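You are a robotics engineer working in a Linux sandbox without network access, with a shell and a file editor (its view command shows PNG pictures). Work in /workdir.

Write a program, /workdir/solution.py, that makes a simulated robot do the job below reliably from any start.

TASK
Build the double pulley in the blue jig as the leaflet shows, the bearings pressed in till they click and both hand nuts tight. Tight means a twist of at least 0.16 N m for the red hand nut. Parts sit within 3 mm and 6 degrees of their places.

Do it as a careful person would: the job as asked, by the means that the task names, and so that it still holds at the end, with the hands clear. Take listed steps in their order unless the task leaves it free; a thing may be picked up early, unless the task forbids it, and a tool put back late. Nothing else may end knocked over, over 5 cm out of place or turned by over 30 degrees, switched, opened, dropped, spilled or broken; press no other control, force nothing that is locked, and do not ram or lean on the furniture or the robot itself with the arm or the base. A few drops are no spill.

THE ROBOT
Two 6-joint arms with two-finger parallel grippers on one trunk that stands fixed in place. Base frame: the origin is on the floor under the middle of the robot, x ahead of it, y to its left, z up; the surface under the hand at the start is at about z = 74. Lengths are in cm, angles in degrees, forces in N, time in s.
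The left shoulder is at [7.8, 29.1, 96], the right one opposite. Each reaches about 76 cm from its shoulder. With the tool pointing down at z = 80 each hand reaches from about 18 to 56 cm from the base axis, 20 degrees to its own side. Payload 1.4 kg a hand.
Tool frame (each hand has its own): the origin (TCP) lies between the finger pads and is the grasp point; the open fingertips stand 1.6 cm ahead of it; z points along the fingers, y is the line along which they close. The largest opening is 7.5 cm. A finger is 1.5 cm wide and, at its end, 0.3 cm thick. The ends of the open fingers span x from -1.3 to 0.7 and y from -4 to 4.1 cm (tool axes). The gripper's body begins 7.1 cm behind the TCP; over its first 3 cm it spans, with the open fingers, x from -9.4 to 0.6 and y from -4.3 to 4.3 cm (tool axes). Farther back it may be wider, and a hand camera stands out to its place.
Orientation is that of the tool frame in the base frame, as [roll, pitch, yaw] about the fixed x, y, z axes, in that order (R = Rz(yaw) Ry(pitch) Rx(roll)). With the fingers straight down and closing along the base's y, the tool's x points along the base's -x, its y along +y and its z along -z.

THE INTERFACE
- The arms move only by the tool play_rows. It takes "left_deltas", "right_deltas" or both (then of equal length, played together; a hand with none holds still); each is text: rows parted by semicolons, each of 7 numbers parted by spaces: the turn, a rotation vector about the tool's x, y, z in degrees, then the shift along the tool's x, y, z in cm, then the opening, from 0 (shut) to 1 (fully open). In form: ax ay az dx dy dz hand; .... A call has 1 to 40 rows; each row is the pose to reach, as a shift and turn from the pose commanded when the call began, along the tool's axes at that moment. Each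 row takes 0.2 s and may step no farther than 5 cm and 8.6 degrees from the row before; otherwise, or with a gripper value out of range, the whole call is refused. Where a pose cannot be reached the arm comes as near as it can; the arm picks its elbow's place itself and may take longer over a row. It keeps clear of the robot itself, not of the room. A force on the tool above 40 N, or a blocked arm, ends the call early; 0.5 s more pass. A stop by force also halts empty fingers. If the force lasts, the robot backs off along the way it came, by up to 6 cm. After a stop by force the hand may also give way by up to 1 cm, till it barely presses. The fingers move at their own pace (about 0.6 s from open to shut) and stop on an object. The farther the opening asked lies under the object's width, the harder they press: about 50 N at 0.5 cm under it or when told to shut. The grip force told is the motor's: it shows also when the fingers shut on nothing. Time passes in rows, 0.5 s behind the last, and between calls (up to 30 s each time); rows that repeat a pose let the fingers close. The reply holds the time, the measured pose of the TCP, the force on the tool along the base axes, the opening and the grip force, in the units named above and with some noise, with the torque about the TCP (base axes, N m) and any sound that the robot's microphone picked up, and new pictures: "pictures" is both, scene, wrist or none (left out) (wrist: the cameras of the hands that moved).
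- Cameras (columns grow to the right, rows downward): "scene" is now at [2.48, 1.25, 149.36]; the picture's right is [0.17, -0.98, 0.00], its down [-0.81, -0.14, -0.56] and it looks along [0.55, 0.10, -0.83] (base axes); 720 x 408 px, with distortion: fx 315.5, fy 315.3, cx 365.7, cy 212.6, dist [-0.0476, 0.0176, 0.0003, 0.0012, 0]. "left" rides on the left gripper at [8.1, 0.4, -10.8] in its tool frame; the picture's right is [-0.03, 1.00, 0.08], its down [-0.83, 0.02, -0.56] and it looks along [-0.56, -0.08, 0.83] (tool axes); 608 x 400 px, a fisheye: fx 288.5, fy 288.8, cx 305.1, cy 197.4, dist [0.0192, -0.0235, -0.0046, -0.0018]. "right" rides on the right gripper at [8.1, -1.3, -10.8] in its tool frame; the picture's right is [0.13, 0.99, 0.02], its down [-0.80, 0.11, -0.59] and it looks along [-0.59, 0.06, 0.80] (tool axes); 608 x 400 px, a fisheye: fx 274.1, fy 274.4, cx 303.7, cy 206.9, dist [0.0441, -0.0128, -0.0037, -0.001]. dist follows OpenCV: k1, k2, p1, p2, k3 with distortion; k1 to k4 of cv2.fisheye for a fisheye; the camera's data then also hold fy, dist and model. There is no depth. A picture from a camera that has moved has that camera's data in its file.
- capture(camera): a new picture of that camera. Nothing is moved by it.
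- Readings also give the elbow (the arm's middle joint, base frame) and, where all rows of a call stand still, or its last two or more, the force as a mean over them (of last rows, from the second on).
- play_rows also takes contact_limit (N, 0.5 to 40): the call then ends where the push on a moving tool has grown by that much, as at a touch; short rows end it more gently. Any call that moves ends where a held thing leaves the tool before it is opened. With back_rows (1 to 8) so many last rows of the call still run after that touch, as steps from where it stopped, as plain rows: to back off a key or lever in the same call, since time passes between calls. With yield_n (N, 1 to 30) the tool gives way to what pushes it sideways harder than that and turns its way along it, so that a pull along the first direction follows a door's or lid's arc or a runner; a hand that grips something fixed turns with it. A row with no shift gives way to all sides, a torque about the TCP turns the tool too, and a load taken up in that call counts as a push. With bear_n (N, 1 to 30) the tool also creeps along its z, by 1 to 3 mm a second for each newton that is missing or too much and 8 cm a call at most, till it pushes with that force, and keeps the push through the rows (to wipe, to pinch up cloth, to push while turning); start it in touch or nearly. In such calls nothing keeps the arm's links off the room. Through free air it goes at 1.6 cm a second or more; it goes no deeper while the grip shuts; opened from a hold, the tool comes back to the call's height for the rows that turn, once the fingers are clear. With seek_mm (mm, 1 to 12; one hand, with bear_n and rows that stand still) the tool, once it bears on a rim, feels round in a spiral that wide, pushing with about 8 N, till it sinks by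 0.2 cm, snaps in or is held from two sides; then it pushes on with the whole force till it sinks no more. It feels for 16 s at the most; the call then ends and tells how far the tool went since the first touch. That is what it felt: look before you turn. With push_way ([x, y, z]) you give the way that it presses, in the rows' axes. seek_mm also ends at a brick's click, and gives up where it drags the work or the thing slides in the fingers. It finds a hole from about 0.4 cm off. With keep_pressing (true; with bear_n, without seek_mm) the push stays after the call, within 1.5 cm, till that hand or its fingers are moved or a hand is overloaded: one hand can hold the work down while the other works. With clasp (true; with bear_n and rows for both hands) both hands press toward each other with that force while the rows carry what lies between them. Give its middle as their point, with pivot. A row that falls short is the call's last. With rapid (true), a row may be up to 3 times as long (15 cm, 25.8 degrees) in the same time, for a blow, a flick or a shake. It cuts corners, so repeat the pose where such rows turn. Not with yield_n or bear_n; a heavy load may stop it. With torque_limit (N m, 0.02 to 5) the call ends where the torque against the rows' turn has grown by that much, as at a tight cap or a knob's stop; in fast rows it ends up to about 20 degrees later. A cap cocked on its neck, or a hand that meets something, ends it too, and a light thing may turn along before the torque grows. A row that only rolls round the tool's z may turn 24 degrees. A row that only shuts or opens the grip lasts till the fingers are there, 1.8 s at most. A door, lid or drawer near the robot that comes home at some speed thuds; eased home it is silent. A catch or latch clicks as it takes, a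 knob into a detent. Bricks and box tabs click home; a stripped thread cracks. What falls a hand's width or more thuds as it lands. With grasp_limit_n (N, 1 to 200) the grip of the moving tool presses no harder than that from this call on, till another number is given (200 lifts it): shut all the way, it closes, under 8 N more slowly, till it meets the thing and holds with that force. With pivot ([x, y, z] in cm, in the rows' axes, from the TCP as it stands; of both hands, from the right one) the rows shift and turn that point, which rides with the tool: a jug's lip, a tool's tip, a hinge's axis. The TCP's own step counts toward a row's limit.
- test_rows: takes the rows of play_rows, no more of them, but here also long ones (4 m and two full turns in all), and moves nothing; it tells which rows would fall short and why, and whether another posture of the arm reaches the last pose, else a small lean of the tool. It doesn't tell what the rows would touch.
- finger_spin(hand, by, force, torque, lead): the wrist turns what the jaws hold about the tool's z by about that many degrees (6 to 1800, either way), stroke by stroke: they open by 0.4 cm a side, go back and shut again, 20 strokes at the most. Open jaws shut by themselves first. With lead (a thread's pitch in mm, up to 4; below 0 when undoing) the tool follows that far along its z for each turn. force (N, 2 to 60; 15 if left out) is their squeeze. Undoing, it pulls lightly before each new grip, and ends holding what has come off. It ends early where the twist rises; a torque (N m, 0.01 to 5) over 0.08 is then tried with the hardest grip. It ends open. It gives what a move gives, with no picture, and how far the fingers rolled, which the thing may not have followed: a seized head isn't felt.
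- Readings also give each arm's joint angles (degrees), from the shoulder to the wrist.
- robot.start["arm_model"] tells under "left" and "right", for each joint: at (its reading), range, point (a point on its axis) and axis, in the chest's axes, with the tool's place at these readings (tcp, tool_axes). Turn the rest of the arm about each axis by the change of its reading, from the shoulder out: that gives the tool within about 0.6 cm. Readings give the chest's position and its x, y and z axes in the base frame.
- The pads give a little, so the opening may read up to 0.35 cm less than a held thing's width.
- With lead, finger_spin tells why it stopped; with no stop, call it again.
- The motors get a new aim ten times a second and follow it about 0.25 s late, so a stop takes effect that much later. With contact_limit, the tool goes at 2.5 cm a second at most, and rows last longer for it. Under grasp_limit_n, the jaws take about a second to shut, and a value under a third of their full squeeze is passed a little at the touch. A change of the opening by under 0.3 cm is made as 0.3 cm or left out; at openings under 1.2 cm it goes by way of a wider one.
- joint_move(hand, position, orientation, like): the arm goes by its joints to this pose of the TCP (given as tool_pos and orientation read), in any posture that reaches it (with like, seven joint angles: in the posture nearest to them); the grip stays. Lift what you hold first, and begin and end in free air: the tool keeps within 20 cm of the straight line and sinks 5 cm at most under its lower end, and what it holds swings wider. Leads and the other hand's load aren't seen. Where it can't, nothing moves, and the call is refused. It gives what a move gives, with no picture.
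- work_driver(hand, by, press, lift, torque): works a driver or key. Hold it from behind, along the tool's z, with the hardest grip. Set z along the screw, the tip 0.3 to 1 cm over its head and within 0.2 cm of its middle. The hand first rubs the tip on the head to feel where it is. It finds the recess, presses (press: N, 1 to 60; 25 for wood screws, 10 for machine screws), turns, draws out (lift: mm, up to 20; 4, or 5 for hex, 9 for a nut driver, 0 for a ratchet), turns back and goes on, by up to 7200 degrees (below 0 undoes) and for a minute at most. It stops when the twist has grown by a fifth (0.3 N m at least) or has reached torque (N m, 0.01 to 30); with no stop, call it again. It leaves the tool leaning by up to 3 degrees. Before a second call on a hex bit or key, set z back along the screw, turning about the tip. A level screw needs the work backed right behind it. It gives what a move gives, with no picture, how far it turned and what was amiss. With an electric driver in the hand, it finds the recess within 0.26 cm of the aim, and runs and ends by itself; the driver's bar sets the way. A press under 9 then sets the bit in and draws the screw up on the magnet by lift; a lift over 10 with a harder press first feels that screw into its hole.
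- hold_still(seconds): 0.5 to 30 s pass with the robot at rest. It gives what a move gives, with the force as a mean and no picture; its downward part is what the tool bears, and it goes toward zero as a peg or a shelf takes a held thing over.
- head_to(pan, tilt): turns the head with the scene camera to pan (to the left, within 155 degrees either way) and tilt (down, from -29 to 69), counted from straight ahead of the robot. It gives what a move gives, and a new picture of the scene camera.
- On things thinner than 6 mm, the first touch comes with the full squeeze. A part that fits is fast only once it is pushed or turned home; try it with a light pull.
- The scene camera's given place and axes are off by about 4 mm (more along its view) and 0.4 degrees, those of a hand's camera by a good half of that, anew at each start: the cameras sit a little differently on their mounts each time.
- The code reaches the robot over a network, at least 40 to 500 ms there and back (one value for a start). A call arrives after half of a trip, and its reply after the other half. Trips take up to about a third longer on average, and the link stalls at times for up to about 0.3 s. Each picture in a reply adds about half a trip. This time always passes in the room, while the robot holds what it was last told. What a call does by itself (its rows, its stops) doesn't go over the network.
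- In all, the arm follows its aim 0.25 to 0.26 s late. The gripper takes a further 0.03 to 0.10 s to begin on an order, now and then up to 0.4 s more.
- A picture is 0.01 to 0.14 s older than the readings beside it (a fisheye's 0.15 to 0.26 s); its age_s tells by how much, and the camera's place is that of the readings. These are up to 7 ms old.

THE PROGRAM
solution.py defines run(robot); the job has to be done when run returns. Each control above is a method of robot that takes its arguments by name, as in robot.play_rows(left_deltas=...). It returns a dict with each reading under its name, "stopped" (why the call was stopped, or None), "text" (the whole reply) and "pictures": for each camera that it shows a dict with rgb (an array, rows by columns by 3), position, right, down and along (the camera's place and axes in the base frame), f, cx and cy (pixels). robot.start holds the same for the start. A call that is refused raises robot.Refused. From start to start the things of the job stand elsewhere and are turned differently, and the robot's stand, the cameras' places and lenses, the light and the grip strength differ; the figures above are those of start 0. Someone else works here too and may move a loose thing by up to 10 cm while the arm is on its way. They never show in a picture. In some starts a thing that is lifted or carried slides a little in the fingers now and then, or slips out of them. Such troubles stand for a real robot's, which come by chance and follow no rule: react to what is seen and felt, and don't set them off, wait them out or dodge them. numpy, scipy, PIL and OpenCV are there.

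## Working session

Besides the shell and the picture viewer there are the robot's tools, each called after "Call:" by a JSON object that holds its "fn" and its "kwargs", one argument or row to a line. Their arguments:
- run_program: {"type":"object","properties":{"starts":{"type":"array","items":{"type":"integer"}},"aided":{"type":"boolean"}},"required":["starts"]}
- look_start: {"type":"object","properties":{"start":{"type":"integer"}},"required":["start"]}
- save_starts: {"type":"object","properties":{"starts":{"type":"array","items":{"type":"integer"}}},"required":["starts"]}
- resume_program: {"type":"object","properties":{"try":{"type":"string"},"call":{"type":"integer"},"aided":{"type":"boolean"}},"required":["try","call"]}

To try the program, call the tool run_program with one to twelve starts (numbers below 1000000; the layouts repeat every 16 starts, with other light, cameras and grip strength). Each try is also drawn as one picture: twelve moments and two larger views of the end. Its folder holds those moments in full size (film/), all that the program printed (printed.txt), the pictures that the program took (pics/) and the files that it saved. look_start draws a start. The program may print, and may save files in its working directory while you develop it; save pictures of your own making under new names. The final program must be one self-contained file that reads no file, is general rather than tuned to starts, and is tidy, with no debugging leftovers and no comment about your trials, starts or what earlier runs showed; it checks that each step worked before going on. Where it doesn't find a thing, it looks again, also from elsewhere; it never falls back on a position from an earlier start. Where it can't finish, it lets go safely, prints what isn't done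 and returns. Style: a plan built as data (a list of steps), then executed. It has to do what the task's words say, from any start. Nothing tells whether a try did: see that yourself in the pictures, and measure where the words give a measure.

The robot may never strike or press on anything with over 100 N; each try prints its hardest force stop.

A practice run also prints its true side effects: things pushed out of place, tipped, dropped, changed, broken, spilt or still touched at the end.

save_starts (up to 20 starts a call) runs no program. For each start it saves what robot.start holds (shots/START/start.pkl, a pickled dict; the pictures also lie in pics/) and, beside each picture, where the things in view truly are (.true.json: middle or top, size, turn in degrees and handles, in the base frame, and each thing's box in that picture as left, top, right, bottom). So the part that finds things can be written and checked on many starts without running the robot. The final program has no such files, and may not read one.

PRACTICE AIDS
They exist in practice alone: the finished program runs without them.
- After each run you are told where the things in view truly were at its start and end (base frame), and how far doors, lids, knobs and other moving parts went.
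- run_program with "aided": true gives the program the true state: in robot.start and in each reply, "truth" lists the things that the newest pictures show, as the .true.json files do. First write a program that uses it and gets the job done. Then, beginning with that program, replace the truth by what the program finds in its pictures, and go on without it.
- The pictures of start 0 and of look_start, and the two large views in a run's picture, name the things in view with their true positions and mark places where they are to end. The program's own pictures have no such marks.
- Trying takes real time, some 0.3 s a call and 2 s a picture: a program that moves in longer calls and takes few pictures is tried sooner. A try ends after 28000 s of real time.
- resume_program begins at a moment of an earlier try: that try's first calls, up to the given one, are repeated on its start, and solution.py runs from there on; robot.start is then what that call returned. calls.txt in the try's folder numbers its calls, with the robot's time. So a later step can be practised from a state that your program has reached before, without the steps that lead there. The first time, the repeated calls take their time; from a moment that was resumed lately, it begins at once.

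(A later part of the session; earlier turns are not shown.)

```bash
cd /workdir && cat src/a_geometry.py src/b_shapes.py src/b_sizes.py src/c_picture.py src/d_tracking.py
```

```text
import itertools
import re
from contextlib import contextmanager
from dataclasses import dataclass

import cv2
import numpy as np
from scipy.spatial.transform import Rotation

# --------------------------------------------------------------------------------------
# Poses. Lengths are in cm, angles in degrees unless a name says otherwise.
# --------------------------------------------------------------------------------------

X, Y, Z = np.eye(3)


def rotation(vector_rad):
    return cv2.Rodrigues(np.asarray(vector_rad, float))[0]


def turn(axis, angle):
    return rotation(np.radians(angle) * np.asarray(axis))


def rotation_vector(matrix):
    """The rotation vector of a matrix, in radians."""
    skew = (matrix - matrix.T)[[2, 0, 1], [1, 2, 0]] / 2
    sine, cosine = np.linalg.norm(skew), (np.trace(matrix) - 1) / 2
    if cosine < 0:
        return Rotation.from_matrix(matrix).as_rotvec()
    return skew * (np.arctan2(sine, cosine) / sine if sine > 1e-9 else 1.0)


def pose(position=(0, 0, 0), axes=np.eye(3)):
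    matrix = np.eye(4)
    matrix[:3, :3], matrix[:3, 3] = axes, position
    return matrix


def inverse(matrix):
    return pose(-matrix[:3, :3].T @ matrix[:3, 3], matrix[:3, :3].T)


def apply(matrix, points):
    return np.asarray(points) @ matrix[:3, :3].T + matrix[:3, 3]


def nudged(matrix, step):
    """The pose shifted by step[:3] and turned about its own origin by step[3:] (radians)."""
    return pose(matrix[:3, 3] + step[:3], rotation(step[3:]) @ matrix[:3, :3])


def shifted(matrix, shift):
    return pose(matrix[:3, 3] + shift, matrix[:3, :3])


def difference(to, start):
    """The step that nudges one pose into another."""
    return np.concatenate([to[:3, 3] - start[:3, 3], rotation_vector(to[:3, :3] @ start[:3, :3].T)])


def unit(vectors):
    return vectors / (np.linalg.norm(vectors, axis=-1, keepdims=True) + 1e-12)


def heading(vector):
    return np.degrees(np.arctan2(vector[1], vector[0]))


def wrapped(angle, period=360.0):
    return (angle + period / 2) % period - period / 2


def tilt(matrix):
    return np.degrees(np.arccos(np.clip(matrix[2, 2], -1, 1)))


# --------------------------------------------------------------------------------------
# Shapes. Every thing is a stack of upright prisms, with its origin under its middle.
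# --------------------------------------------------------------------------------------

TABLE, BLUE, STEEL, ORANGE, BRASS, BLACK, RED, WHITE = range(8)


def circle(radius, x=0.0, y=0.0):
    angles = np.linspace(0, 2 * np.pi, 32 if radius < 2.4 else 64, endpoint=False)
    return np.c_[x + radius * np.cos(angles), y + radius * np.sin(angles)]


def oblong(length, width, corner=0.02):
    arcs = []
    for quarter, signs in enumerate([(1, 1), (-1, 1), (-1, -1), (1, -1)]):
        angles = (quarter + np.linspace(0, 1, 4)) * np.pi / 2
        centre = np.multiply(signs, [length / 2 - corner, width / 2 - corner])
        arcs.append(centre + corner * np.c_[np.cos(angles), np.sin(angles)])
    return np.vstack(arcs)


def star(radius, wave, ripple):
    angles = np.linspace(0, 2 * np.pi, 60, endpoint=False)
    radii = radius + wave * np.cos(5 * angles) + ripple * np.cos(10 * angles)
    return np.c_[radii * np.cos(angles), radii * np.sin(angles)]


class Prism:
    """An outline with holes, drawn up from low to high. Of its edges, those named in
    `shows` (top, bottom, sides) can be found in pictures."""

    def __init__(self, material, outline, low, high, holes=(), shows="top bottom sides"):
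        self.material, self.low, self.high, self.shows = material, low, high, shows
        self.loops = [outline] + [hole[::-1] for hole in holes]
        self.starts = np.vstack(self.loops)
        self.ends = np.vstack([np.roll(loop, -1, axis=0) for loop in self.loops])
        self.centre = np.r_[outline.mean(axis=0), (low + high) / 2]
        self.radius = np.hypot(np.linalg.norm(outline - self.centre[:2], axis=1).max(), (high - low) / 2)

    def cast(self, eye, rays):
        """For unit rays from an eye: the distance to the prism, and the normal there."""
        distance, normal = np.full(len(rays), np.inf), np.zeros((len(rays), 3))
        offset = self.centre - eye
        near = np.flatnonzero(offset @ offset - (rays @ offset) ** 2 < self.radius ** 2)
        if not len(near):
            return distance, normal
        dx, dy, dz = rays[near].T[:, :, None]
        a, b = self.starts - eye[:2], self.ends - eye[:2]
        side_a, side_b = dx * a[:, 1] - dy * a[:, 0], dx * b[:, 1] - dy * b[:, 0]
        with np.errstate(divide="ignore", invalid="ignore"):
            slab = (np.array([self.low, self.high]) - eye[2]) / dz
            crossing = (a[:, 0] * b[:, 1] - a[:, 1] * b[:, 0]) / (side_b - side_a)
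        enter, leave = np.maximum(slab.min(axis=1), 0), slab.max(axis=1)
        crosses = ((side_a > 0) != (side_b > 0)) & (crossing > enter[:, None])
        crossing = np.where(crosses, crossing, np.inf)
        on_cap = crosses.sum(axis=1) % 2 == 1
        first = np.where(on_cap, enter, crossing.min(axis=1))
        distance[near] = np.where(first < leave, first, np.inf)
        wall = unit((b - a)[crossing.argmin(axis=1)])
        normal[near] = np.where(on_cap[:, None], Z, np.c_[wall[:, 1], -wall[:, 0], np.zeros(len(near))])
        return distance, normal

    def edges(self, eye, spacing):
        """Points on the edges and on the outline seen from an eye, as rows of place and tangent."""
        rows = [np.zeros((0, 6))]
        for loop in self.loops:
            sides = np.roll(loop, -1, axis=0) - loop
            lengths = np.linalg.norm(sides, axis=1)
            run = np.r_[0, np.cumsum(lengths)]
            count = max(8, int(run[-1] / spacing))
            along = (np.arange(count) + 0.5) * run[-1] / count
            side = np.searchsorted(run, along) - 1
            tangents = unit(sides[side])
            points = loop[side] + tangents * (along - run[side])[:, None]
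            for name, level in (("top", self.high), ("bottom", self.low)):
                if name in self.shows:
                    rows.append(np.c_[points, np.full(count, level), tangents, np.zeros(count)])
            count = int((self.high - self.low) / spacing)
            if "sides" in self.shows and count:
                facing = sides[:, 0] * (loop[:, 1] - eye[1]) > sides[:, 1] * (loop[:, 0] - eye[0])
                levels = self.low + (np.arange(count) + 0.5) * (self.high - self.low) / count
                for corner in loop[facing != np.roll(facing, 1)]:
                    rows.append(np.c_[np.tile(corner, (count, 1)), levels, np.tile(Z, (count, 1))])
        return np.vstack(rows)


@dataclass(eq=False)
class Kind:
    """A kind of part at its nominal size."""
    name: str
    prisms: list
    outline: np.ndarray
    height: float
    waist: float  # the height of the middle of what shows of it
    weight: float
    period: float = 0.0  # the turn after which it looks the same again; 0 if it is round
    raised: float = 0.0  # how high above the table it waits
    faint: bool = False  # its edges are often washed out

    @property
    def reach(self):
        return np.linalg.norm(self.outline, axis=1).max()

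    @property
    def corners(self):
        return np.array([[*point, level] for point in self.outline for level in (0, self.height)])


STUD, PIN = 4.6, 1.3
FLOOR, PLATE_TOP, STUD_TOP = 1.93, 0.4, 6.45
BOTH = (1, -1)

JIG = Kind("jig", [
    Prism(BLUE, oblong(23.0, 9.95, 0.3), 0.05, 1.83),
    Prism(BLUE, oblong(15.14, 5.54), 1.83, 2.44, [oblong(14.36, 4.76)]),
    *[Prism(STEEL, circle(0.62, 10.2 * x, 3.7 * y), 1.83, 2.07, shows="top") for x in BOTH for y in BOTH],
    *[Prism(STEEL, circle(0.4, 10.2 * x, 3.7 * y), 1.83, 2.23, shows="") for x in BOTH for y in BOTH],
], oblong(23.0, 10.0), height=2.45, waist=1.0, weight=0.0, period=180)
PLATE = Kind("studded plate", [
    Prism(STEEL, oblong(13.96, 4.36, 0.69), 0, 0.33, shows="top"),
    *[Prism(STEEL, circle(0.453, STUD * x), PLATE_TOP, 5.08, shows="bottom sides") for x in BOTH],
    *[Prism(STEEL, circle(0.48, STUD * x), 5.08, 6.36, shows="bottom sides") for x in BOTH],
    *[Prism(STEEL, circle(0.4, STUD * x), 6.36, STUD_TOP, shows="top") for x in BOTH],
    *[Prism(STEEL, circle(0.272, 0, PIN * y), PLATE_TOP, 2.05) for y in BOTH],
], oblong(14.0, 4.4), height=STUD_TOP, waist=0.3, weight=2.7, period=180)
GUARD = Kind("guard", [
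    Prism(ORANGE, oblong(1.394, 4.18, 0.08), 0.04, 4.13, [circle(0.35, 0, PIN * y) for y in BOTH]),
], oblong(1.4, 4.2), height=4.15, waist=2.1, weight=0.25, period=180)
BUSH = Kind("bush", [
    Prism(BRASS, circle(1.28), 0, 0.67, [circle(0.5)]),
    Prism(BRASS, circle(0.83), 0.67, 2.085, [circle(0.5)], "top sides"),
], circle(1.3), height=2.15, waist=0.9, weight=0.35)
WHEEL = Kind("wheel", [
    Prism(BLACK, circle(3.5), 0.065, 0.085, [circle(0.95)], "top"),
    Prism(BLACK, circle(2.8), 0.1, 2.05, [circle(1.37)], ""),
    Prism(BLACK, circle(3.5), 1.91, 2.06, [circle(1.37)], "top"),
], circle(3.5), height=2.2, waist=1.1, weight=0.7)
BEARING = Kind("bearing", [
    Prism(STEEL, circle(1.3), 0.05, 0.9, [circle(0.52)], ""),
    Prism(RED, circle(1.16), 0.96, 0.97, [circle(0.7)], "top"),
], circle(1.3), height=1.0, waist=0.9, weight=0.25, faint=True)
SPACER = Kind("spacer", [
    Prism(WHITE, circle(0.96), 0.05, 0.9, [circle(0.51)]),
], circle(0.95), height=1.0, waist=0.8, weight=0.03, faint=True)
COVER = Kind("drilled plate", [
    Prism(STEEL, oblong(13.92, 4.355), 0, 0.4, [circle(0.54, STUD * x) for x in BOTH], "top bottom"),
], oblong(14.0, 4.4), height=0.4, waist=0.3, weight=1.9, period=180, raised=1.15, faint=True)
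NUT = Kind("hand nut", [
    Prism(RED, circle(1.1), 0.08, 1.12, [circle(0.525)], "bottom sides"),
    Prism(RED, star(1.752, 0.291, 0.026), 1.12, 2.23, [circle(0.525)]),
], circle(2.07), height=2.4, waist=1.7, weight=0.15, period=72)

# A finger in the tool's axes: seen from the front (outward from its pad, z) and its pad (x, z).
FINGER_FRONT = np.array([[0.0, 1.62], [0.1, -1.0], [0.35, -6.0], [2.5, -6.0], [2.5, -5.0], [0.8, -1.0], [0.3, 1.62]])
FINGER_PAD = np.array([[0.65, 1.62], [0.65, -6.0], [-9.4, -6.0], [-9.4, -4.6], [-6.0, -3.7], [-3.5, -2.0],
                       [-2.0, -0.6], [-0.5, 1.62]])


# --------------------------------------------------------------------------------------
# Pictures.
# --------------------------------------------------------------------------------------


class Picture:
    """One camera picture with its lens and the camera pose that the robot reports."""

    def __init__(self, data):
        self.rgb = cv2.GaussianBlur(np.asarray(data["rgb"], np.float32), (0, 0), 0.6)
        self.focal = np.array([data["f"], data.get("fy", data["f"])])
        self.centre = np.array([data["cx"], data["cy"]])
        self.fisheye = data.get("model") == "fisheye"
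        self.dist = np.array(data.get("dist", np.zeros(5)), float)
        left, _, right = np.linalg.svd(np.array([data["right"], data["down"], data["along"]]).T)
        self.reported = pose(data["position"], left @ right)

    def project(self, points):
        """Pixels of points given in the camera's frame."""
        x, y, z = np.moveaxis(np.asarray(points), -1, 0)
        if self.fisheye:
            off_axis = np.hypot(x, y) + 1e-12
            angle = np.arctan2(off_axis, z)
            gain = angle * np.polyval([*self.dist[::-1], 1], np.minimum(angle, 1.3) ** 2) / off_axis
            return np.stack([x * gain, y * gain], axis=-1) * self.focal + self.centre
        k1, k2, p1, p2, k3 = self.dist
        x, y = x / np.maximum(z, 1e-3), y / np.maximum(z, 1e-3)
        square = x * x + y * y
        gain = np.polyval([k3, k2, k1, 1], np.minimum(square, 2.5))
        return np.stack([x * gain + 2 * p1 * x * y + p2 * (square + 2 * x * x),
                         y * gain + 2 * p2 * x * y + p1 * (square + 2 * y * y)], axis=-1) * self.focal + self.centre

    def rays(self, pixels):
        """Unit rays in the camera's frame through pixels."""
        plain = ((np.asarray(pixels, float) - self.centre) / self.focal).reshape(-1, 1, 2)
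        undistort = cv2.fisheye.undistortPoints if self.fisheye else cv2.undistortPoints
        return unit(np.c_[undistort(plain, np.eye(3), self.dist)[:, 0], np.ones(len(plain))])

    def contains(self, pixels, margin=4):
        size = np.array(self.rgb.shape[1::-1])
        inside = ((pixels >= margin) & (pixels <= size - 1 - margin)).all(axis=-1)
        if self.fisheye:
            inside &= np.linalg.norm((pixels - self.centre) / self.focal, axis=-1) < 1.03
        return inside

    def colours(self, pixels):
        """Colours at a two-dimensional array of pixels."""
        return cv2.remap(self.rgb, np.asarray(pixels, np.float32), None, cv2.INTER_LINEAR,
                         borderMode=cv2.BORDER_REPLICATE)


# --------------------------------------------------------------------------------------
# Fitting a shape to the edges in a picture. Poses here are in the camera's frame, and
# lengths are those of the shapes, that is, true lengths divided by the parts' scale.
# --------------------------------------------------------------------------------------

TINTS = np.array([[.31, .36, .33], [.17, .32, .51], [.33, .34, .33], [.55, .29, .16],
                  [.47, .40, .13], [.32, .34, .34], [.62, .19, .19], [.33, .34, .33]])
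SHADES = np.array([0, 0, np.nan, 0, np.nan, -1, 0, 1])


def gripper_solids(hand, opening, scale):
    """The fingers and the body of a gripper at a pose, as (prisms, pose) that hide things."""
    hand = pose(hand[:3, 3] / scale, hand[:3, :3])
    fronts = [Prism(BLACK, np.array([[-7, -20], [7, -20], [7, -5.8], [-7, -5.8]]) / scale, -9.4, 0.7)]
    pads = []
    for side in (1, -1):
        outline = (FINGER_FRONT + [opening / 2, 0]) * [side, 1] / scale
        fronts.append(Prism(BLACK, outline[::side], -0.5 / scale, 0.65 / scale))
        faces = sorted(side * (opening / 2 + np.array([0.05, 0.3])) / scale)
        pads.append(Prism(BLACK, FINGER_PAD[:, ::-1] / scale, *faces))
    return [(fronts, hand @ pose(axes=np.c_[Y, Z, X])), (pads, hand @ pose(axes=np.c_[Z, X, Y]))]


def cast(solids, rays):
    """What rays from the camera meet first: distance, index of the solid, material, normal."""
    distance, owner = np.full(len(rays), np.inf), np.full(len(rays), -1)
    material, normal = np.full(len(rays), TABLE), np.zeros((len(rays), 3))
    middle = unit(rays.mean(axis=0))
    spread = np.arccos(np.clip((rays @ middle).min(), -1, 1))
    for index, (prisms, place) in enumerate(solids):
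        eye, local, axis = inverse(place)[:3, 3], rays @ place[:3, :3], middle @ place[:3, :3]
        for prism in prisms:
            away = np.linalg.norm(prism.centre - eye)
            aside = np.arccos(np.clip((prism.centre - eye) @ axis / away, -1, 1))
            if away > prism.radius and aside > spread + np.arcsin(prism.radius / away):
                continue
            reach, facing = prism.cast(eye, local)
            nearer = reach < distance
            distance[nearer], owner[nearer] = reach[nearer], index
            material[nearer], normal[nearer] = prism.material, facing[nearer] @ place[:3, :3].T
    return distance, owner, material, normal


class Outline:
    """The edge points of a shape that should show in a picture."""

    def __init__(self, picture, prisms, place, others):
        self.picture = picture
        eye = inverse(place)[:3, 3]
        spacing = 2.0 * np.linalg.norm(eye) / picture.focal[0]
        rows = np.vstack([prism.edges(eye, max(spacing, prism.radius / 30)) for prism in prisms])
        points = apply(place, rows[:, :3])
        pixels = picture.project(points)
        slopes = np.stack([picture.project(points + 1e-3 * axis) - pixels for axis in (X, Y, Z)], axis=-1) / 1e-3
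        normals = unit(np.einsum("nij,nj->ni", slopes, rows[:, 3:] @ place[:3, :3].T))[:, ::-1] * [1, -1]
        keep = np.flatnonzero(picture.contains(pixels) & (points[:, 2] > 1))
        self.count = len(keep)
        if not self.count:
            return
        flanks = [picture.rays(pixels[keep] + side * 1.3 * normals[keep]) for side in (-1, 1)]
        hits = cast([(prisms, place), *others], np.vstack([*flanks, unit(points[keep])]))
        distance, owner, material, facing = (np.stack(np.split(values, 3)) for values in hits)
        ahead = np.linalg.norm(points[keep], axis=1) - distance
        shown = (ahead[2] < 0.05) & (ahead[:2] < np.where(owner[:2] == 0, 12 * spacing, 0.1)).all(axis=0)
        flush = ((facing[0] * facing[1]).sum(axis=1) > 0.9) & (ahead[:2].min(axis=0) > -1.5)
        shown &= (material[0] != material[1]) | ~flush
        keep = keep[shown]
        self.count, self.points, self.pixels, self.normals = len(keep), rows[keep, :3], pixels[keep], normals[keep]
        levers = (points - place[:3, 3])[keep, None]
        self.slopes = np.concatenate([slopes[keep], np.cross(levers, slopes[keep])], axis=-1)
        before, after = material[:2, shown]
        self.tint = TINTS[after] - TINTS[before]
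        self.red = (before == RED) != (after == RED)
        self.tinted = np.linalg.norm(self.tint, axis=1) > 0.12
        self.shade = np.sign(np.nan_to_num(SHADES[after] - SHADES[before]))
        self.floor = np.where(np.isnan(SHADES[after] + SHADES[before]), 0.3, 0.1)
        self.floor[~self.tinted & (self.shade == 0)] = 0.6
        self.best = np.where(self.floor == 0.6, 0.6, 1.0)

    def contrast(self, before, after, which=slice(None)):
        """The change of colour across the edge points; beside red only its hue counts, not glints."""
        change = after - before
        return np.where(self.red[which], np.abs(change @ np.float32([1, -0.5, -0.5])), np.sqrt((change ** 2).sum(axis=-1)))

    def fitness(self, before, after, which=slice(None)):
        """How well pairs of colours across the edge points suit the materials there, 0 to 1."""
        def tints(colours):
            return colours / (colours.sum(axis=-1, keepdims=True) + 30)
        tint = self.tint[which]
        by_tint = ((tints(after) - tints(before)) * tint).sum(axis=-1) / (0.3 * (tint ** 2).sum(axis=1) + 1e-6)
        by_shade = (after - before).sum(axis=-1) * self.shade[which] > 0
        return np.clip(np.where(self.tinted[which], by_tint, by_shade), self.floor[which], 1)

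    def scores(self, steps, span):
        """How well the picture agrees with each of many steps of the pose."""
        which = np.unique(np.linspace(0, self.count - 1, 90).astype(int))
        pixels = self.pixels[which] + (steps @ self.slopes[which].reshape(-1, 6).T).reshape(len(steps), -1, 2)
        before, after = (self.picture.colours(pixels + side * span * self.normals[which]) for side in (-1, 1))
        contrast = self.contrast(before, after, which)
        return (self.fitness(before, after, which) * contrast / (contrast + 30)).mean(axis=1)

    def search(self, covariance):
        """The step of the pose, within its uncertainty, that roughly lays it on the picture's edges."""
        root = np.linalg.cholesky(covariance)
        _, spread, axes = np.linalg.svd(self.slopes.reshape(-1, 6) @ root, full_matrices=False)
        spread, root = spread / np.sqrt(self.count) + 1e-9, root @ axes.T
        random = np.random.default_rng(0)
        count = int(np.clip(30 * np.prod(np.maximum(1, spread)), 200, 5000))
        trials = np.vstack([np.zeros(6), random.normal(size=(count, 6)) * np.minimum(1.3, spread)])
        for span, stride, kept in ((2.5, 2.0, 25), (2.0, 1.2, 12), (1.5, 0.6, 5), (1.2, 0.3, 3), (1.2, 0, 1)):
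            merit = 60 * self.scores(trials @ root.T, span) - (trials ** 2).sum(axis=1) / 2
            best = trials[np.argsort(-merit)[:kept]]
            scatter = random.normal(size=(24 * kept, 6)) * np.minimum(stride / spread, np.minimum(0.5, spread))
            trials = np.vstack([best, np.repeat(best, 24, axis=0) + scatter])
        return root @ best[0]

    def candidates(self):
        """Edges in the picture near each edge point: their offsets along its normal and strengths."""
        offsets = np.arange(-5.5, 5.6, 0.5)[:, None, None]
        along = self.normals[:, ::-1] * [1, -1]
        profile = np.mean([self.picture.colours(self.pixels + offsets * self.normals + shift * along)
                           for shift in (-0.8, 0, 0.8)], axis=0)
        contrast = self.contrast(profile[:-2], profile[2:])
        left, peak, right = contrast[1:-3], contrast[2:-2], contrast[3:-1]
        is_peak = (peak > left) & (peak >= right)
        places = offsets[3:-3, :, 0] + is_peak * 0.25 * (right - left) / np.maximum(2 * peak - left - right, 1e-6)
        return places, is_peak * self.fitness(profile[:-6], profile[6:]) * peak ** 2 / (peak ** 2 + 9.0 ** 2)

    def fit(self, mean, covariance):
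        """The likeliest step of the pose, and each edge point's offset and weight."""
        places, strengths = self.candidates()
        self.rows = np.einsum("ni,nij->nj", self.normals, self.slopes)
        prior, step = np.linalg.inv(covariance), np.zeros(6)
        for width in (1.4, 1.2, 1.0, 0.8, 0.7, 0.7, 0.7):
            shares = strengths * np.exp(-0.5 * ((places - self.rows @ step) / width) ** 2)
            weights = shares.sum(axis=0)
            offsets = (shares * places).sum(axis=0) / (weights + 1e-9)
            weighted = self.rows.T * weights / 0.6 ** 2
            step = np.linalg.solve(prior + weighted @ self.rows, prior @ mean + weighted @ offsets)
        return step, offsets, weights


@dataclass
class Sighting:
    """A shape found in a picture: rows @ (step from the expected pose) = values, to a noise of one."""
    rows: np.ndarray
    values: np.ndarray
    quality: float
    surprise: float
    count: int


def sight(picture, prisms, expected, covariance, others):
    """Look for a shape near its expected pose. None if too little of it is in view."""
    covariance = covariance + np.diag([0.02] * 3 + [0.002] * 3) ** 2
    place = expected
    for stage in ("search", "fit", "measure"):
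        outline = Outline(picture, prisms, place, others)
        if outline.count < 14:
            return None
        if stage == "search":
            step = outline.search(covariance)
        else:
            step, offsets, weights = outline.fit(difference(expected, place), covariance)
        place = nudged(place, step)
    # Blur and shading shift and swell a whole outline a little, which says nothing of the pose.
    swell = (unit(outline.pixels - outline.pixels.mean(axis=0)) * outline.normals).sum(axis=1)
    errors = np.c_[0.2 * outline.normals, 0.15 * swell]
    noise = 0.55 * max(1.0, np.sqrt(weights.sum() / 80))
    system = np.c_[errors, outline.rows, offsets - outline.rows @ step] * np.sqrt(weights)[:, None] / noise
    triangle = np.linalg.qr(np.vstack([system, np.eye(3, 10)]), mode="r")
    rows = triangle[3:9, 3:9]
    values = triangle[3:9, 9] + rows @ difference(place, expected)
    surprise = np.sqrt(values @ np.linalg.solve(rows @ covariance @ rows.T + np.eye(6), values))
    return Sighting(rows, values, weights.sum() / outline.best.sum(), surprise, outline.count)
```

```bash
cd /workdir && cat src/e_kinematics.py src/f_belief.py src/g_robot.py src/h_eyes.py
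```

```text
# --------------------------------------------------------------------------------------
# The arms' geometry. Both arms are described with the same joint directions.
# --------------------------------------------------------------------------------------

SHOULDERS = {"left": np.array([6.0, 30.0, 96.0]), "right": np.array([6.0, -30.0, 96.0])}
JOINT_AXES = np.array([Z, Y, Y, Y, X, Z])
LINKS = np.array([[2, 0, 0], [0, 0, 26.4], [-6, 0, 24.5], [0, 0, 7.4], [0, 0, 0], [4.4, 0, 16.63]])
JOINT_RANGES = np.array([[-140, 140], [-88, 118], [14, 170], [-88, 88], [-88, 88], [-118, 118]])
FINGERS_DOWN = np.diag([-1.0, 1.0, -1.0])


def tool_axes(yaw, pitch):
    """Fingers that close level, turned by yaw and pointing forward from straight down by pitch."""
    return turn(Z, yaw) @ turn(Y, -pitch) @ FINGERS_DOWN


def link_frames(side, angles):
    """The frames at the six joints and, last, that of the tool."""
    frames = [pose(SHOULDERS[side])]
    for axis, angle, link in zip(JOINT_AXES, angles, LINKS):
        axes = turn(axis, angle)
        frames.append(frames[-1] @ pose(axes @ link, axes))
    return frames


def joint_slopes(frames, point=(0, 0, 0)):
    """The step of a point on the tool for a radian of each joint, as six columns."""
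    axes = np.array([frame[:3, :3] @ axis for frame, axis in zip(frames, JOINT_AXES)])
    levers = apply(frames[-1], point) - np.array(frames[:-1])[:, :3, 3]
    return np.c_[np.cross(axes, levers), axes].T


def joint_angles(side, tools):
    """The joint angles for one or many tool poses. Out of reach, the elbow's is out of its range."""
    axes = tools[..., :3, :3]
    wrist = tools[..., :3, 3] - axes @ LINKS[5] - SHOULDERS[side]
    swing = np.arctan2(wrist[..., 1], wrist[..., 0])
    cosine, sine = np.cos(swing)[..., None], np.sin(swing)[..., None]
    ahead, aside = cosine * axes[..., 0, :] + sine * axes[..., 1, :], cosine * axes[..., 1, :] - sine * axes[..., 0, :]
    slope = np.arctan2(ahead[..., 2], axes[..., 2, 2]) % (2 * np.pi)
    out = np.hypot(wrist[..., 0], wrist[..., 1]) - LINKS[0, 0] - LINKS[3, 2] * np.sin(slope)
    up = wrist[..., 2] - LINKS[3, 2] * np.cos(slope)
    upper, fore = np.linalg.norm(LINKS[1:3], axis=1)
    stretch = (out ** 2 + up ** 2 - upper ** 2 - fore ** 2) / (2 * upper * fore)
    bend = np.arccos(np.clip(stretch, -1, 1))
    shoulder = np.arctan2(out, up) - np.arctan2(fore * np.sin(bend), upper + fore * np.cos(bend))
    elbow = bend - np.arctan2(LINKS[2, 0], LINKS[2, 2]) - np.maximum(stretch - 1, 0)
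    return np.degrees(np.stack([swing, shoulder, elbow, slope - shoulder - elbow,
                                -np.arcsin(np.clip(aside[..., 2], -1, 1)),
                                np.arctan2(aside[..., 0], aside[..., 1])], axis=-1))


def joint_margin(angles):
    """How far the joint that is nearest to an end of its range still is from it."""
    return np.minimum(angles - JOINT_RANGES[:, 0], JOINT_RANGES[:, 1] - angles).min(axis=-1)


# --------------------------------------------------------------------------------------
# The belief: one Kalman filter over where the things are and how the robot misreads itself.
# --------------------------------------------------------------------------------------

UNKNOWNS = 150
JOINT_OFFSETS = np.radians([0.6, 1.0, 1.0, 3.5, 1.8, 1.8])
# What a move changes at random: the six joints' play, and how much of the base's shift has faded.
PLAY = np.r_[np.radians([0.17, 0.06, 0.08, 0.15, 0.2, 0.2]), 0.1]
PLAY_JOINT, PLAY_TRAVEL = [0, 1, 2, 3, 4, 5, 2], np.array([0.3, 5, 5, 5, 1, 1, 20])


def spread(across, upward, tilting, turning):
    """Standard deviations for the six steps of a pose, from cm and degrees."""
    return np.r_[across, across, upward, np.radians([tilting, tilting, turning])]


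class Estimate:
    """A pose, with the step that it takes for each change of the belief's unknowns."""

    def __init__(self, place, slope=None):
        self.place = place
        self.slope = np.zeros((6, UNKNOWNS)) if slope is None else slope

    def __matmul__(self, other):
        axes = self.place[:3, :3]
        slope = self.slope + np.vstack([axes @ other.slope[:3], axes @ other.slope[3:]])
        slope[:3] += np.cross(self.slope[3:].T, axes @ other.place[:3, 3]).T
        return Estimate(self.place @ other.place, slope)

    def inverse(self):
        back = Estimate(inverse(self.place))
        return Estimate(back.place, -(back @ self @ back).slope)


@dataclass(eq=False)
class Thing:
    """A part. Its pose is kept relative to what carries it: the table (None), a hand or a thing."""
    kind: Kind
    unknowns: slice
    local: np.ndarray = None
    carrier: object = None
    missing: bool = True


class Belief:
    def __init__(self):
        self.mean, self.covariance = np.zeros(UNKNOWNS), np.zeros((UNKNOWNS, UNKNOWNS))
        self.used, self.things, self.angles = 0, [], {}
        self.size, self.level = self.reserve([0.03]).start, self.reserve([0.8]).start
        self.mean[[self.size, self.level]] = 0.96, 74.0
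        self.mounts = {"scene": self.reserve(spread(0.4, 0.6, 0.4, 0.4))}
        self.bases, self.offsets, self.plays, self.sags = {}, {}, {}, {}
        for side in SHOULDERS:
            self.mounts[side] = self.reserve(spread(0.15, 0.25, 0.25, 0.25))
            self.bases[side] = self.reserve(spread(0.6, 0.6, 0.3, 0.0))
            self.offsets[side], self.plays[side] = self.reserve(JOINT_OFFSETS), self.reserve(PLAY)
            self.sags[side] = self.reserve(np.radians([0.5, 0.5, 1.0, 1.0]))
            self.centre_readings(side)

    def reserve(self, deviations):
        block = slice(self.used, self.used + len(deviations))
        self.used = block.stop
        self.loosen(block, deviations)
        return block

    def loosen(self, block, deviations):
        self.covariance[block, block] += np.diag(np.square(deviations))

    def derive(self, block, slope):
        """Let a block of unknowns follow from the others as the slope says."""
        self.covariance[block] = slope @ self.covariance
        self.covariance[:, block] = self.covariance @ slope.T

    def centre_readings(self, side):
        """The joints' offsets turn a hand far more than they shift it, so the arm's base makes up for them."""
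        self.angles[side] = joint_angles(side, pose(SHOULDERS[side] + [30, 0, -12], FINGERS_DOWN))
        shift = slice(self.bases[side].start, self.bases[side].start + 3)
        slope = np.eye(UNKNOWNS)[shift]
        slope[:, self.offsets[side]] = -0.9 * self.frame(side).slope[:3, self.offsets[side]]
        self.derive(shift, slope)

    def learn(self, rows, values):
        """Take in that rows @ (change of the unknowns) = values, to a noise of one."""
        shared = self.covariance @ rows.T
        gain = np.linalg.solve(rows @ shared + np.eye(len(rows)), shared.T).T
        self.mean = self.mean + gain @ values
        reduced = self.covariance - gain @ shared.T
        self.covariance = (reduced + reduced.T) / 2

    @property
    def scale(self):
        return self.mean[self.size]

    @property
    def table(self):
        return self.mean[self.level]

    def adjusted(self, place, block):
        return Estimate(nudged(place, self.mean[block]), np.eye(6, UNKNOWNS, block.start))

    def scaled(self, place):
        """A pose given in the parts' nominal lengths."""
        estimate = Estimate(pose(place[:3, 3] * self.scale, place[:3, :3]))
        estimate.slope[:3, self.size] = place[:3, 3]
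        return estimate

    def unscaled(self, estimate):
        position, slope = estimate.place[:3, 3] / self.scale, estimate.slope.copy()
        slope[:3, self.size] -= position
        slope[:3] /= self.scale
        return Estimate(pose(position, estimate.place[:3, :3]), slope)

    def read(self, side, angles):
        """Take a new reading of an arm. A joint that has moved may lie anywhere in its play again."""
        travel, block = np.abs(angles - self.angles[side]), self.plays[side]
        kept = np.exp(-travel[PLAY_JOINT] / PLAY_TRAVEL - travel.max() / 20)
        self.derive(block, kept[:, None] * np.eye(len(PLAY), UNKNOWNS, block.start))
        self.loosen(block, PLAY * np.sqrt(1 - kept ** 2))
        self.mean[block] *= kept
        self.angles[side] = angles

    def misreading(self, side, angles):
        """How the true joint angles differ from read ones, as a slope against the unknowns."""
        slope = np.eye(6, UNKNOWNS, self.offsets[side].start) + np.eye(6, UNKNOWNS, self.plays[side].start)
        slope[1:5, self.sags[side]] = np.diag(np.sin(np.radians([*np.cumsum(angles[1:4]), angles[4]])))
        return slope

    def shift_share(self, side, angles):
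        """The readings are shifted as if the arm's base were, but less so when the elbow is nearly straight.
        This is the share of the shift that is left; over 1 all of it is."""
        swing, shoulder, elbow = np.radians(np.moveaxis(angles, -1, 0)[:3])
        bend = elbow - np.radians(JOINT_RANGES[2, 0])
        lean = shoulder + bend / 2
        outward = np.stack([np.cos(swing) * np.sin(lean), np.sin(swing) * np.sin(lean), np.cos(lean)], axis=-1)
        stretch = outward @ self.mean[self.bases[side]][:3]
        return np.maximum(3.7 * np.sin(bend / 2 - 0.08 * np.sign(stretch)), 0) / (np.abs(stretch) + 1e-6)

    def hand(self, side):
        misreading = self.misreading(side, self.angles[side])
        angles = self.angles[side] + np.degrees(misreading @ self.mean)
        frames, share = link_frames(side, angles), self.shift_share(side, angles)
        base, fade = self.adjusted(np.eye(4), self.bases[side]), self.plays[side].stop - 1
        fading = np.clip(2.5 - 2 * share, 0, 2) * base.place[:3, 3]
        base.place[:3, 3] = SHOULDERS[side] + min(share, 1) * base.place[:3, 3] + fading * self.mean[fade]
        base.slope[:3] *= min(share, 1)
        base.slope[:3, fade] = fading
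        return base @ Estimate(shifted(frames[-1], -SHOULDERS[side]), joint_slopes(frames) @ misreading)

    def angles_for(self, side, tools):
        """The joint readings at which the tool is truly at one or many poses."""
        shift, lean = self.mean[self.bases[side]].reshape(2, 3)
        tools = pose(SHOULDERS[side], rotation(-lean)) @ pose(-SHOULDERS[side]) @ tools
        angles, positions = joint_angles(side, tools), tools[..., :3, 3].copy()
        for _ in range(4):
            share = self.shift_share(side, angles)
            share = np.minimum(share, 1) + np.clip(2.5 - 2 * share, 0, 2) * self.mean[self.plays[side]][-1]
            tools[..., :3, 3] = positions - np.multiply.outer(share, shift)
            angles = joint_angles(side, tools)
        angles -= np.degrees(self.mean[self.offsets[side]] + self.mean[self.plays[side]][:6])
        sagging = np.sin(np.radians(np.concatenate([np.cumsum(angles[..., 1:4], axis=-1), angles[..., 4:5]], axis=-1)))
        angles[..., 1:5] -= sagging * np.degrees(self.mean[self.sags[side]])
        return angles

    def frame(self, what):
        """The true pose of the table top (None), of a hand or of a thing."""
        if what is None:
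            table = Estimate(pose(self.table * Z))
            table.slope[2, self.level] = 1
            return table
        if what in SHOULDERS:
            return self.hand(what)
        return self.frame(what.carrier) @ self.adjusted(what.local, what.unknowns)

    def place(self, what):
        if isinstance(what, Thing):
            return self.place(what.carrier) @ nudged(what.local, self.mean[what.unknowns])
        return self.frame(what).place

    def relative(self, what, to):
        return self.frame(to).inverse() @ self.frame(what)

    def doubt(self, estimate):
        return estimate.slope @ self.covariance @ estimate.slope.T

    def add(self, kind):
        self.things.append(Thing(kind, self.reserve(np.zeros(6))))
        return self.things[-1]

    def known(self):
        return [thing for thing in self.things if thing.local is not None]

    def put(self, thing, carrier, local):
        self.derive(thing.unknowns, local.slope)
        self.mean[thing.unknowns] = 0
        thing.carrier, thing.local = carrier, local.place

    def lay(self, thing, spot):
        """Take it that a thing stands on the table, roughly at a pose."""
        self.put(thing, None, Estimate(spot))
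        self.unsettle(thing, spread(0.5, 0.3 * thing.kind.raised, 0, 8))

    @contextmanager
    def supposing(self):
        """Whatever is taken in within this block is forgotten after it."""
        mean, covariance = self.mean.copy(), self.covariance.copy()
        things = [vars(thing).copy() for thing in self.things]
        yield
        self.mean, self.covariance = mean, covariance
        for thing, before in zip(self.things, things):
            vars(thing).update(before)

    def hand_over(self, thing, carrier):
        self.put(thing, carrier, self.relative(thing, carrier))

    def unsettle(self, thing, deviations, about=None):
        """Allow that a thing has stirred by so much, in the axes and about the origin of a pose."""
        place = self.place(thing)
        about = pose(place[:3, 3]) if about is None else about
        stirred = (Estimate(inverse(self.place(thing.carrier)) @ about) @ Estimate(np.eye(4), np.eye(6, UNKNOWNS))
                   @ Estimate(inverse(about) @ place))
        root = stirred.slope[:, :6] * deviations
        self.covariance[thing.unknowns, thing.unknowns] += root @ root.T


# --------------------------------------------------------------------------------------
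# Moving the arms. Goals are true poses; the belief turns them into what the motors read.
# --------------------------------------------------------------------------------------

FULL_OPENING = 7.5
TRAVEL_HEIGHT = 11.5
PINCH = np.array([-0.1, 0.0, 1.0])  # the middle of the pads' ends
FINGERTIPS = np.array([[0.65, 0.0, 1.62], [-0.5, 0.0, 1.62]])
FRICTION_LAG = np.array([0.26, 0.5, 0.4, 0.33, 0.2, 0.29])
STIFFNESS = np.radians([8000, 8000, 8000, 1000, 1000, 1000])  # N cm for a degree
BACKLASH = np.array([0.17, 0, 0, 0, 0.1, 0.1])


class Setback(Exception):
    """A step went wrong and has to be tried afresh."""


def eased(count):
    """Shares of a way, from just after 0 up to 1, that start and end gently."""
    return (1 - np.cos(np.linspace(0, np.pi, count + 1)[1:])) / 2


class Body:
    """The robot, its latest readings and the belief that they feed."""

    def __init__(self, robot):
        self.robot, self.belief, self.readings, self.clicks = robot, Belief(), dict(robot.start), 0
        self.arms = {side: Arm(self, side) for side in SHOULDERS}

    def call(self, control, **arguments):
        try:
            reply = getattr(self.robot, control)(**arguments)
        except self.robot.Refused as refusal:
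            raise Setback(f"the robot refused {control}: {refusal}") from refusal
        self.readings.update(reply)
        self.clicks += len(re.findall(r"heard:.*(?:snap|click)", reply["text"]))
        for side, arm in self.arms.items():
            self.belief.read(side, arm.angles)
        return reply

    def use(self, side):
        """One arm, with the other out of its way."""
        for arm in self.arms.values():
            if arm.side != side:
                arm.park()
        return self.arms[side]


class Arm:
    def __init__(self, body, side):
        self.body, self.belief, self.side = body, body.belief, side
        self.command, self.command_is_known, self.gap = self.reading, True, FULL_OPENING
        self.held, self.held_width = None, 0.0

    def sensed(self, name):
        return np.asarray(self.body.readings[f"{self.side}_{name}"], float)

    @property
    def reading(self):
        return pose(self.sensed("tool_pos"), Rotation.from_euler("xyz", self.sensed("orientation"), True).as_matrix())

    @property
    def angles(self):
        return joint_angles(self.side, self.reading)

    @property
    def opening(self):
        return float(self.sensed("opening"))

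    @property
    def place(self):
        return self.belief.place(self.side)

    @property
    def load(self):
        """The pose of the held thing in the tool's frame."""
        return self.belief.relative(self.held, self.side).place

    def play(self, commands, **options):
        """Send poses as the motors read them, one a row. Returns why it stopped, or None."""
        rows = [self.command]
        for command in commands:
            start, step = rows[-1], difference(command, rows[-1])
            count = int(max(np.linalg.norm(step[:3]) / 4.8, np.degrees(np.linalg.norm(step[3:])) / 8.3)) + 1
            rows += [nudged(start, step * (index + 1) / count) for index in range(count)]
        for first in range(1, len(rows), 40):
            steps = inverse(self.command) @ np.array(rows[first:first + 40])
            table = [[*np.degrees(rotation_vector(step[:3, :3])), *step[:3, 3], self.gap / FULL_OPENING] for step in steps]
            text = "; ".join(" ".join(f"{value:.4f}" for value in row) for row in table)
            reply = self.body.call("play_rows", **{f"{self.side}_deltas": text}, **options)
            stopped = reply["stopped"] or ("out of reach" if "out of reach" in reply["text"] else None)
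            if stopped:
                self.command, self.command_is_known = self.reading, False
                return stopped
            self.command = rows[first:first + 40][-1]
        return None

    def strain(self, angles, force, point):
        """How far the soft joints must be told to go on for a point on the tool to exert a force."""
        return force @ joint_slopes(link_frames(self.side, angles), point)[:3] / STIFFNESS

    def play_angles(self, path, **options):
        if self.held:
            weight, middle = self.held.kind.weight * self.belief.scale ** 3, apply(self.load, Z)
            path = [angles + self.strain(angles, weight * Z, middle) for angles in path]
        return self.play([link_frames(self.side, angles)[-1] for angles in np.clip(path, *JOINT_RANGES.T)], **options)

    def move(self, path):
        stopped = self.play_angles(path)
        if stopped:
            raise Setback(f"the {self.side} arm was stopped: {stopped}")

    def shut(self):
        self.gap = 0.0
        self.play([self.command] * 2)

    def open(self, gap):
        """Stop pressing on anything, and open the fingers."""
        self.held, self.gap = None, min(gap, FULL_OPENING)
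        self.play_angles([self.angles] * 2)

    def swing(self, goal):
        """Move briskly by the joints to a true pose, without dipping on the way."""
        start, end = self.angles, self.belief.angles_for(self.side, goal)
        tools = [link_frames(self.side, angles)[-1] for angles in np.linspace(start, end, 7)]
        steps = np.array([difference(*pair) for pair in itertools.pairwise(tools)]).reshape(-1, 2, 3)
        shares = np.r_[eased(int(6 * (np.linalg.norm(steps, axis=2) / [2.2, np.radians(5.0)]).max()) + 2), 1]
        path = np.array([link_frames(self.side, start + (end - start) * share)[-1] for share in shares])
        path[:, 2, 3] = np.maximum(path[:, 2, 3], min(tools[0][2, 3], tools[-1][2, 3]))
        self.move(joint_angles(self.side, path))

    def glide(self, goal, stride=0.5):
        """Move on a straight line to a true pose, leading each joint by its friction."""
        start, step = self.place, difference(goal, self.place)
        count = int(max(np.linalg.norm(step[:3]) / stride, np.degrees(np.linalg.norm(step[3:])) / 4)) + 3
        shares = np.r_[0, eased(count)]
        path = self.belief.angles_for(self.side, np.array([nudged(start, step * share) for share in shares]))
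        leads = FRICTION_LAG * np.tanh(np.diff(path, axis=0) / np.diff(shares)[:, None] / 0.08)
        self.move([*(path[1:] + leads), path[-1] + leads[-1], path[-1]])

    def rub(self, centre, push, radius, twist, turns=4):
        """Bear down lightly on the held thing and circle with it round a true pose, outward and back."""
        point, shares = self.load[:3, 3], np.linspace(0, 1, 8 * turns + 1)
        sizes, phases = np.interp(shares, [0, 0.7, 1], [0, 1, 0]), 2 * np.pi * turns * shares
        steps = np.zeros((len(shares), 6))
        steps[:, [0, 1, 5]] = np.c_[radius * np.cos(phases), radius * np.sin(phases), np.radians(twist) * np.sin(0.62 * phases)]
        tools = [nudged(centre @ pose(point), size * step) @ pose(-point) for size, step in zip(sizes, steps)]
        path = self.belief.angles_for(self.side, np.array(tools))
        leads = (FRICTION_LAG + BACKLASH) * np.tanh(np.diff(path, axis=0) / 0.05)
        pressed = self.strain(path[0], -push * Z, point)
        self.move([*(path[1:] + leads + pressed), path[-1] + pressed])

    def orbit(self, start, axis, by, rate, push=0.0, **options):
        """From a true pose, go round the upright through a point. Returns why it stopped, or None."""
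        turns = [pose(axis, turn(Z, angle)) @ pose(-axis) for angle in np.linspace(0, by, int(abs(by) / rate) + 2)]
        path = self.belief.angles_for(self.side, np.array(turns[1:]) @ start)
        return self.play_angles([angles + self.strain(angles, -push * Z, PINCH) for angles in path], **options)

    def within_reach(self, tool):
        """A pose, drawn in toward the shoulder as far as it takes to reach it."""
        inward = unit((SHOULDERS[self.side] - tool[:3, 3]) * [1, 1, 0])
        tools = np.array([shifted(tool, inward * distance) for distance in np.arange(0, 20, 0.25)])
        angles = self.belief.angles_for(self.side, tools)
        return tools[np.argmax((joint_margin(angles) > 1.5) & (angles[:, 2] > 34))]

    def above(self, tool):
        """The pose over a given one at which the fingers and their load pass over everything."""
        points = np.vstack([FINGERTIPS, apply(self.load, self.held.kind.corners)]) if self.held else FINGERTIPS
        lowest = apply(tool, points)[:, 2].min() - self.belief.table
        return self.within_reach(shifted(tool, max(TRAVEL_HEIGHT - lowest, 0) * Z))

    def rise(self):
        if self.above(self.place)[2, 3] > self.place[2, 3] + 0.7:
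            self.glide(self.above(self.place), stride=1.0)
        if not self.command_is_known:
            # After a stop the motors' aim is known only roughly; a move to a stated pose fixes it again.
            self.command, self.command_is_known = self.reading, True
            self.body.call("joint_move", hand=self.side, position=self.sensed("tool_pos").tolist(),
                           orientation=self.sensed("orientation").tolist())

    def travel(self, tool, gap=None):
        """Go up, and across to above a true pose."""
        self.rise()
        self.gap = self.gap if gap is None else gap
        self.swing(self.above(tool))

    def park(self):
        outward = np.sign(SHOULDERS[self.side][1])
        parked = pose([22, 55 * outward, 98], tool_axes(55 * outward, 0))
        if np.linalg.norm(difference(parked, self.place)[:3]) > 4:
            self.travel(parked, FULL_OPENING)


# --------------------------------------------------------------------------------------
# Looking: every picture refines the belief by the known things in it.
# --------------------------------------------------------------------------------------

CLEAREST_FIRST = [NUT, WHEEL, GUARD, JIG, BUSH, PLATE, BEARING, SPACER, COVER]


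class View:
    """A new picture, tied to the belief about the camera that took it."""

    def __init__(self, body, camera):
        self.belief, self.camera, self.arm = body.belief, camera, body.arms.get(camera)
        self.picture = Picture(body.call("capture", camera=camera)["pictures"][camera])
        self.mount = inverse(self.arm.reading) @ self.picture.reported if self.arm else self.picture.reported
        self.seen = {}

    def eye(self):
        mounted = Estimate(self.mount) @ self.belief.adjusted(np.eye(4), self.belief.mounts[self.camera])
        return self.belief.frame(self.camera) @ mounted if self.arm else mounted

    def expected(self, thing):
        return self.belief.unscaled(self.eye().inverse() @ self.belief.frame(thing))

    def solids(self, things):
        eye, scale = inverse(self.eye().place), self.belief.scale
        places = [eye @ self.belief.place(thing) for thing in things]
        return [(thing.kind.prisms, pose(place[:3, 3] / scale, place[:3, :3])) for thing, place in zip(things, places)]

    def gripper(self):
        if not self.arm:
            return []
        return gripper_solids(inverse(self.eye().place) @ self.arm.place, self.arm.opening, self.belief.scale)

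    def sight(self, thing):
        expected = self.expected(thing)
        others = self.solids([other for other in self.belief.known() if other is not thing]) + self.gripper()
        return sight(self.picture, thing.kind.prisms, expected.place, self.belief.doubt(expected), others)

    def shows(self, thing):
        sighting = self.seen.get(thing)
        return bool(sighting) and sighting.quality > (0.3 if thing.kind.faint else 0.42) and sighting.surprise < 6.5

    def track(self, thing):
        """Look for a thing where it should be, and learn from it if it is there."""
        sighting = self.seen[thing] = self.sight(thing)
        if self.shows(thing):
            self.belief.learn(sighting.rows @ self.expected(thing).slope, sighting.values)

    def track_all(self, but=None):
        for thing in sorted(self.belief.known(), key=lambda thing: CLEAREST_FIRST.index(thing.kind)):
            if thing is not but:
                self.track(thing)

    def follow(self, thing, stir, about=None):
        """Track all things, last one that has likely stirred a little and may have been jolted far more."""
        self.track_all(but=thing)
        self.belief.unsettle(thing, stir, about)
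        calm = self.sight(thing)
        with self.belief.supposing():
            self.belief.unsettle(thing, 10 * stir, about)
            jolted = self.sight(thing)
        if calm and jolted and jolted.quality > calm.quality + (0.06 if calm.surprise < 5 else 0):
            self.belief.unsettle(thing, 10 * stir, about)
        self.track(thing)

    def align(self):
        """Track all things while the camera's pose is still vague: begin with the one that makes the rest fit best."""
        self.track_fingers()
        merits = {}
        for anchor in self.belief.known():
            if anchor.kind.reach > 2:
                with self.belief.supposing():
                    self.track(anchor)
                    if self.shows(anchor):
                        self.track_all(but=anchor)
                        merits[anchor] = sum(self.seen[thing].quality - 0.4 for thing in self.seen if self.shows(thing))
        if not merits:
            raise Setback(f"the {self.camera} camera shows none of the known things")
        anchor = max(merits, key=merits.get)
        self.track(anchor)
        self.track_all(but=anchor)

    def track_fingers(self):
        """Learn how the camera sits on the gripper from where the fingertips show."""
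        (fronts, place), _ = gripper_solids(np.eye(4), self.arm.opening, 1.0)
        tips = [Prism(BLACK, front.starts[front.starts[:, 1] > -2], 0.6, 0.65, shows="top") for front in fronts[1:]]
        expected = self.eye().inverse() @ self.belief.frame(self.camera) @ Estimate(place)
        sighting = sight(self.picture, tips, expected.place, self.belief.doubt(expected), [])
        if sighting and sighting.quality > 0.3 and sighting.surprise < 6.5:
            self.belief.learn(sighting.rows @ expected.slope, sighting.values)
```

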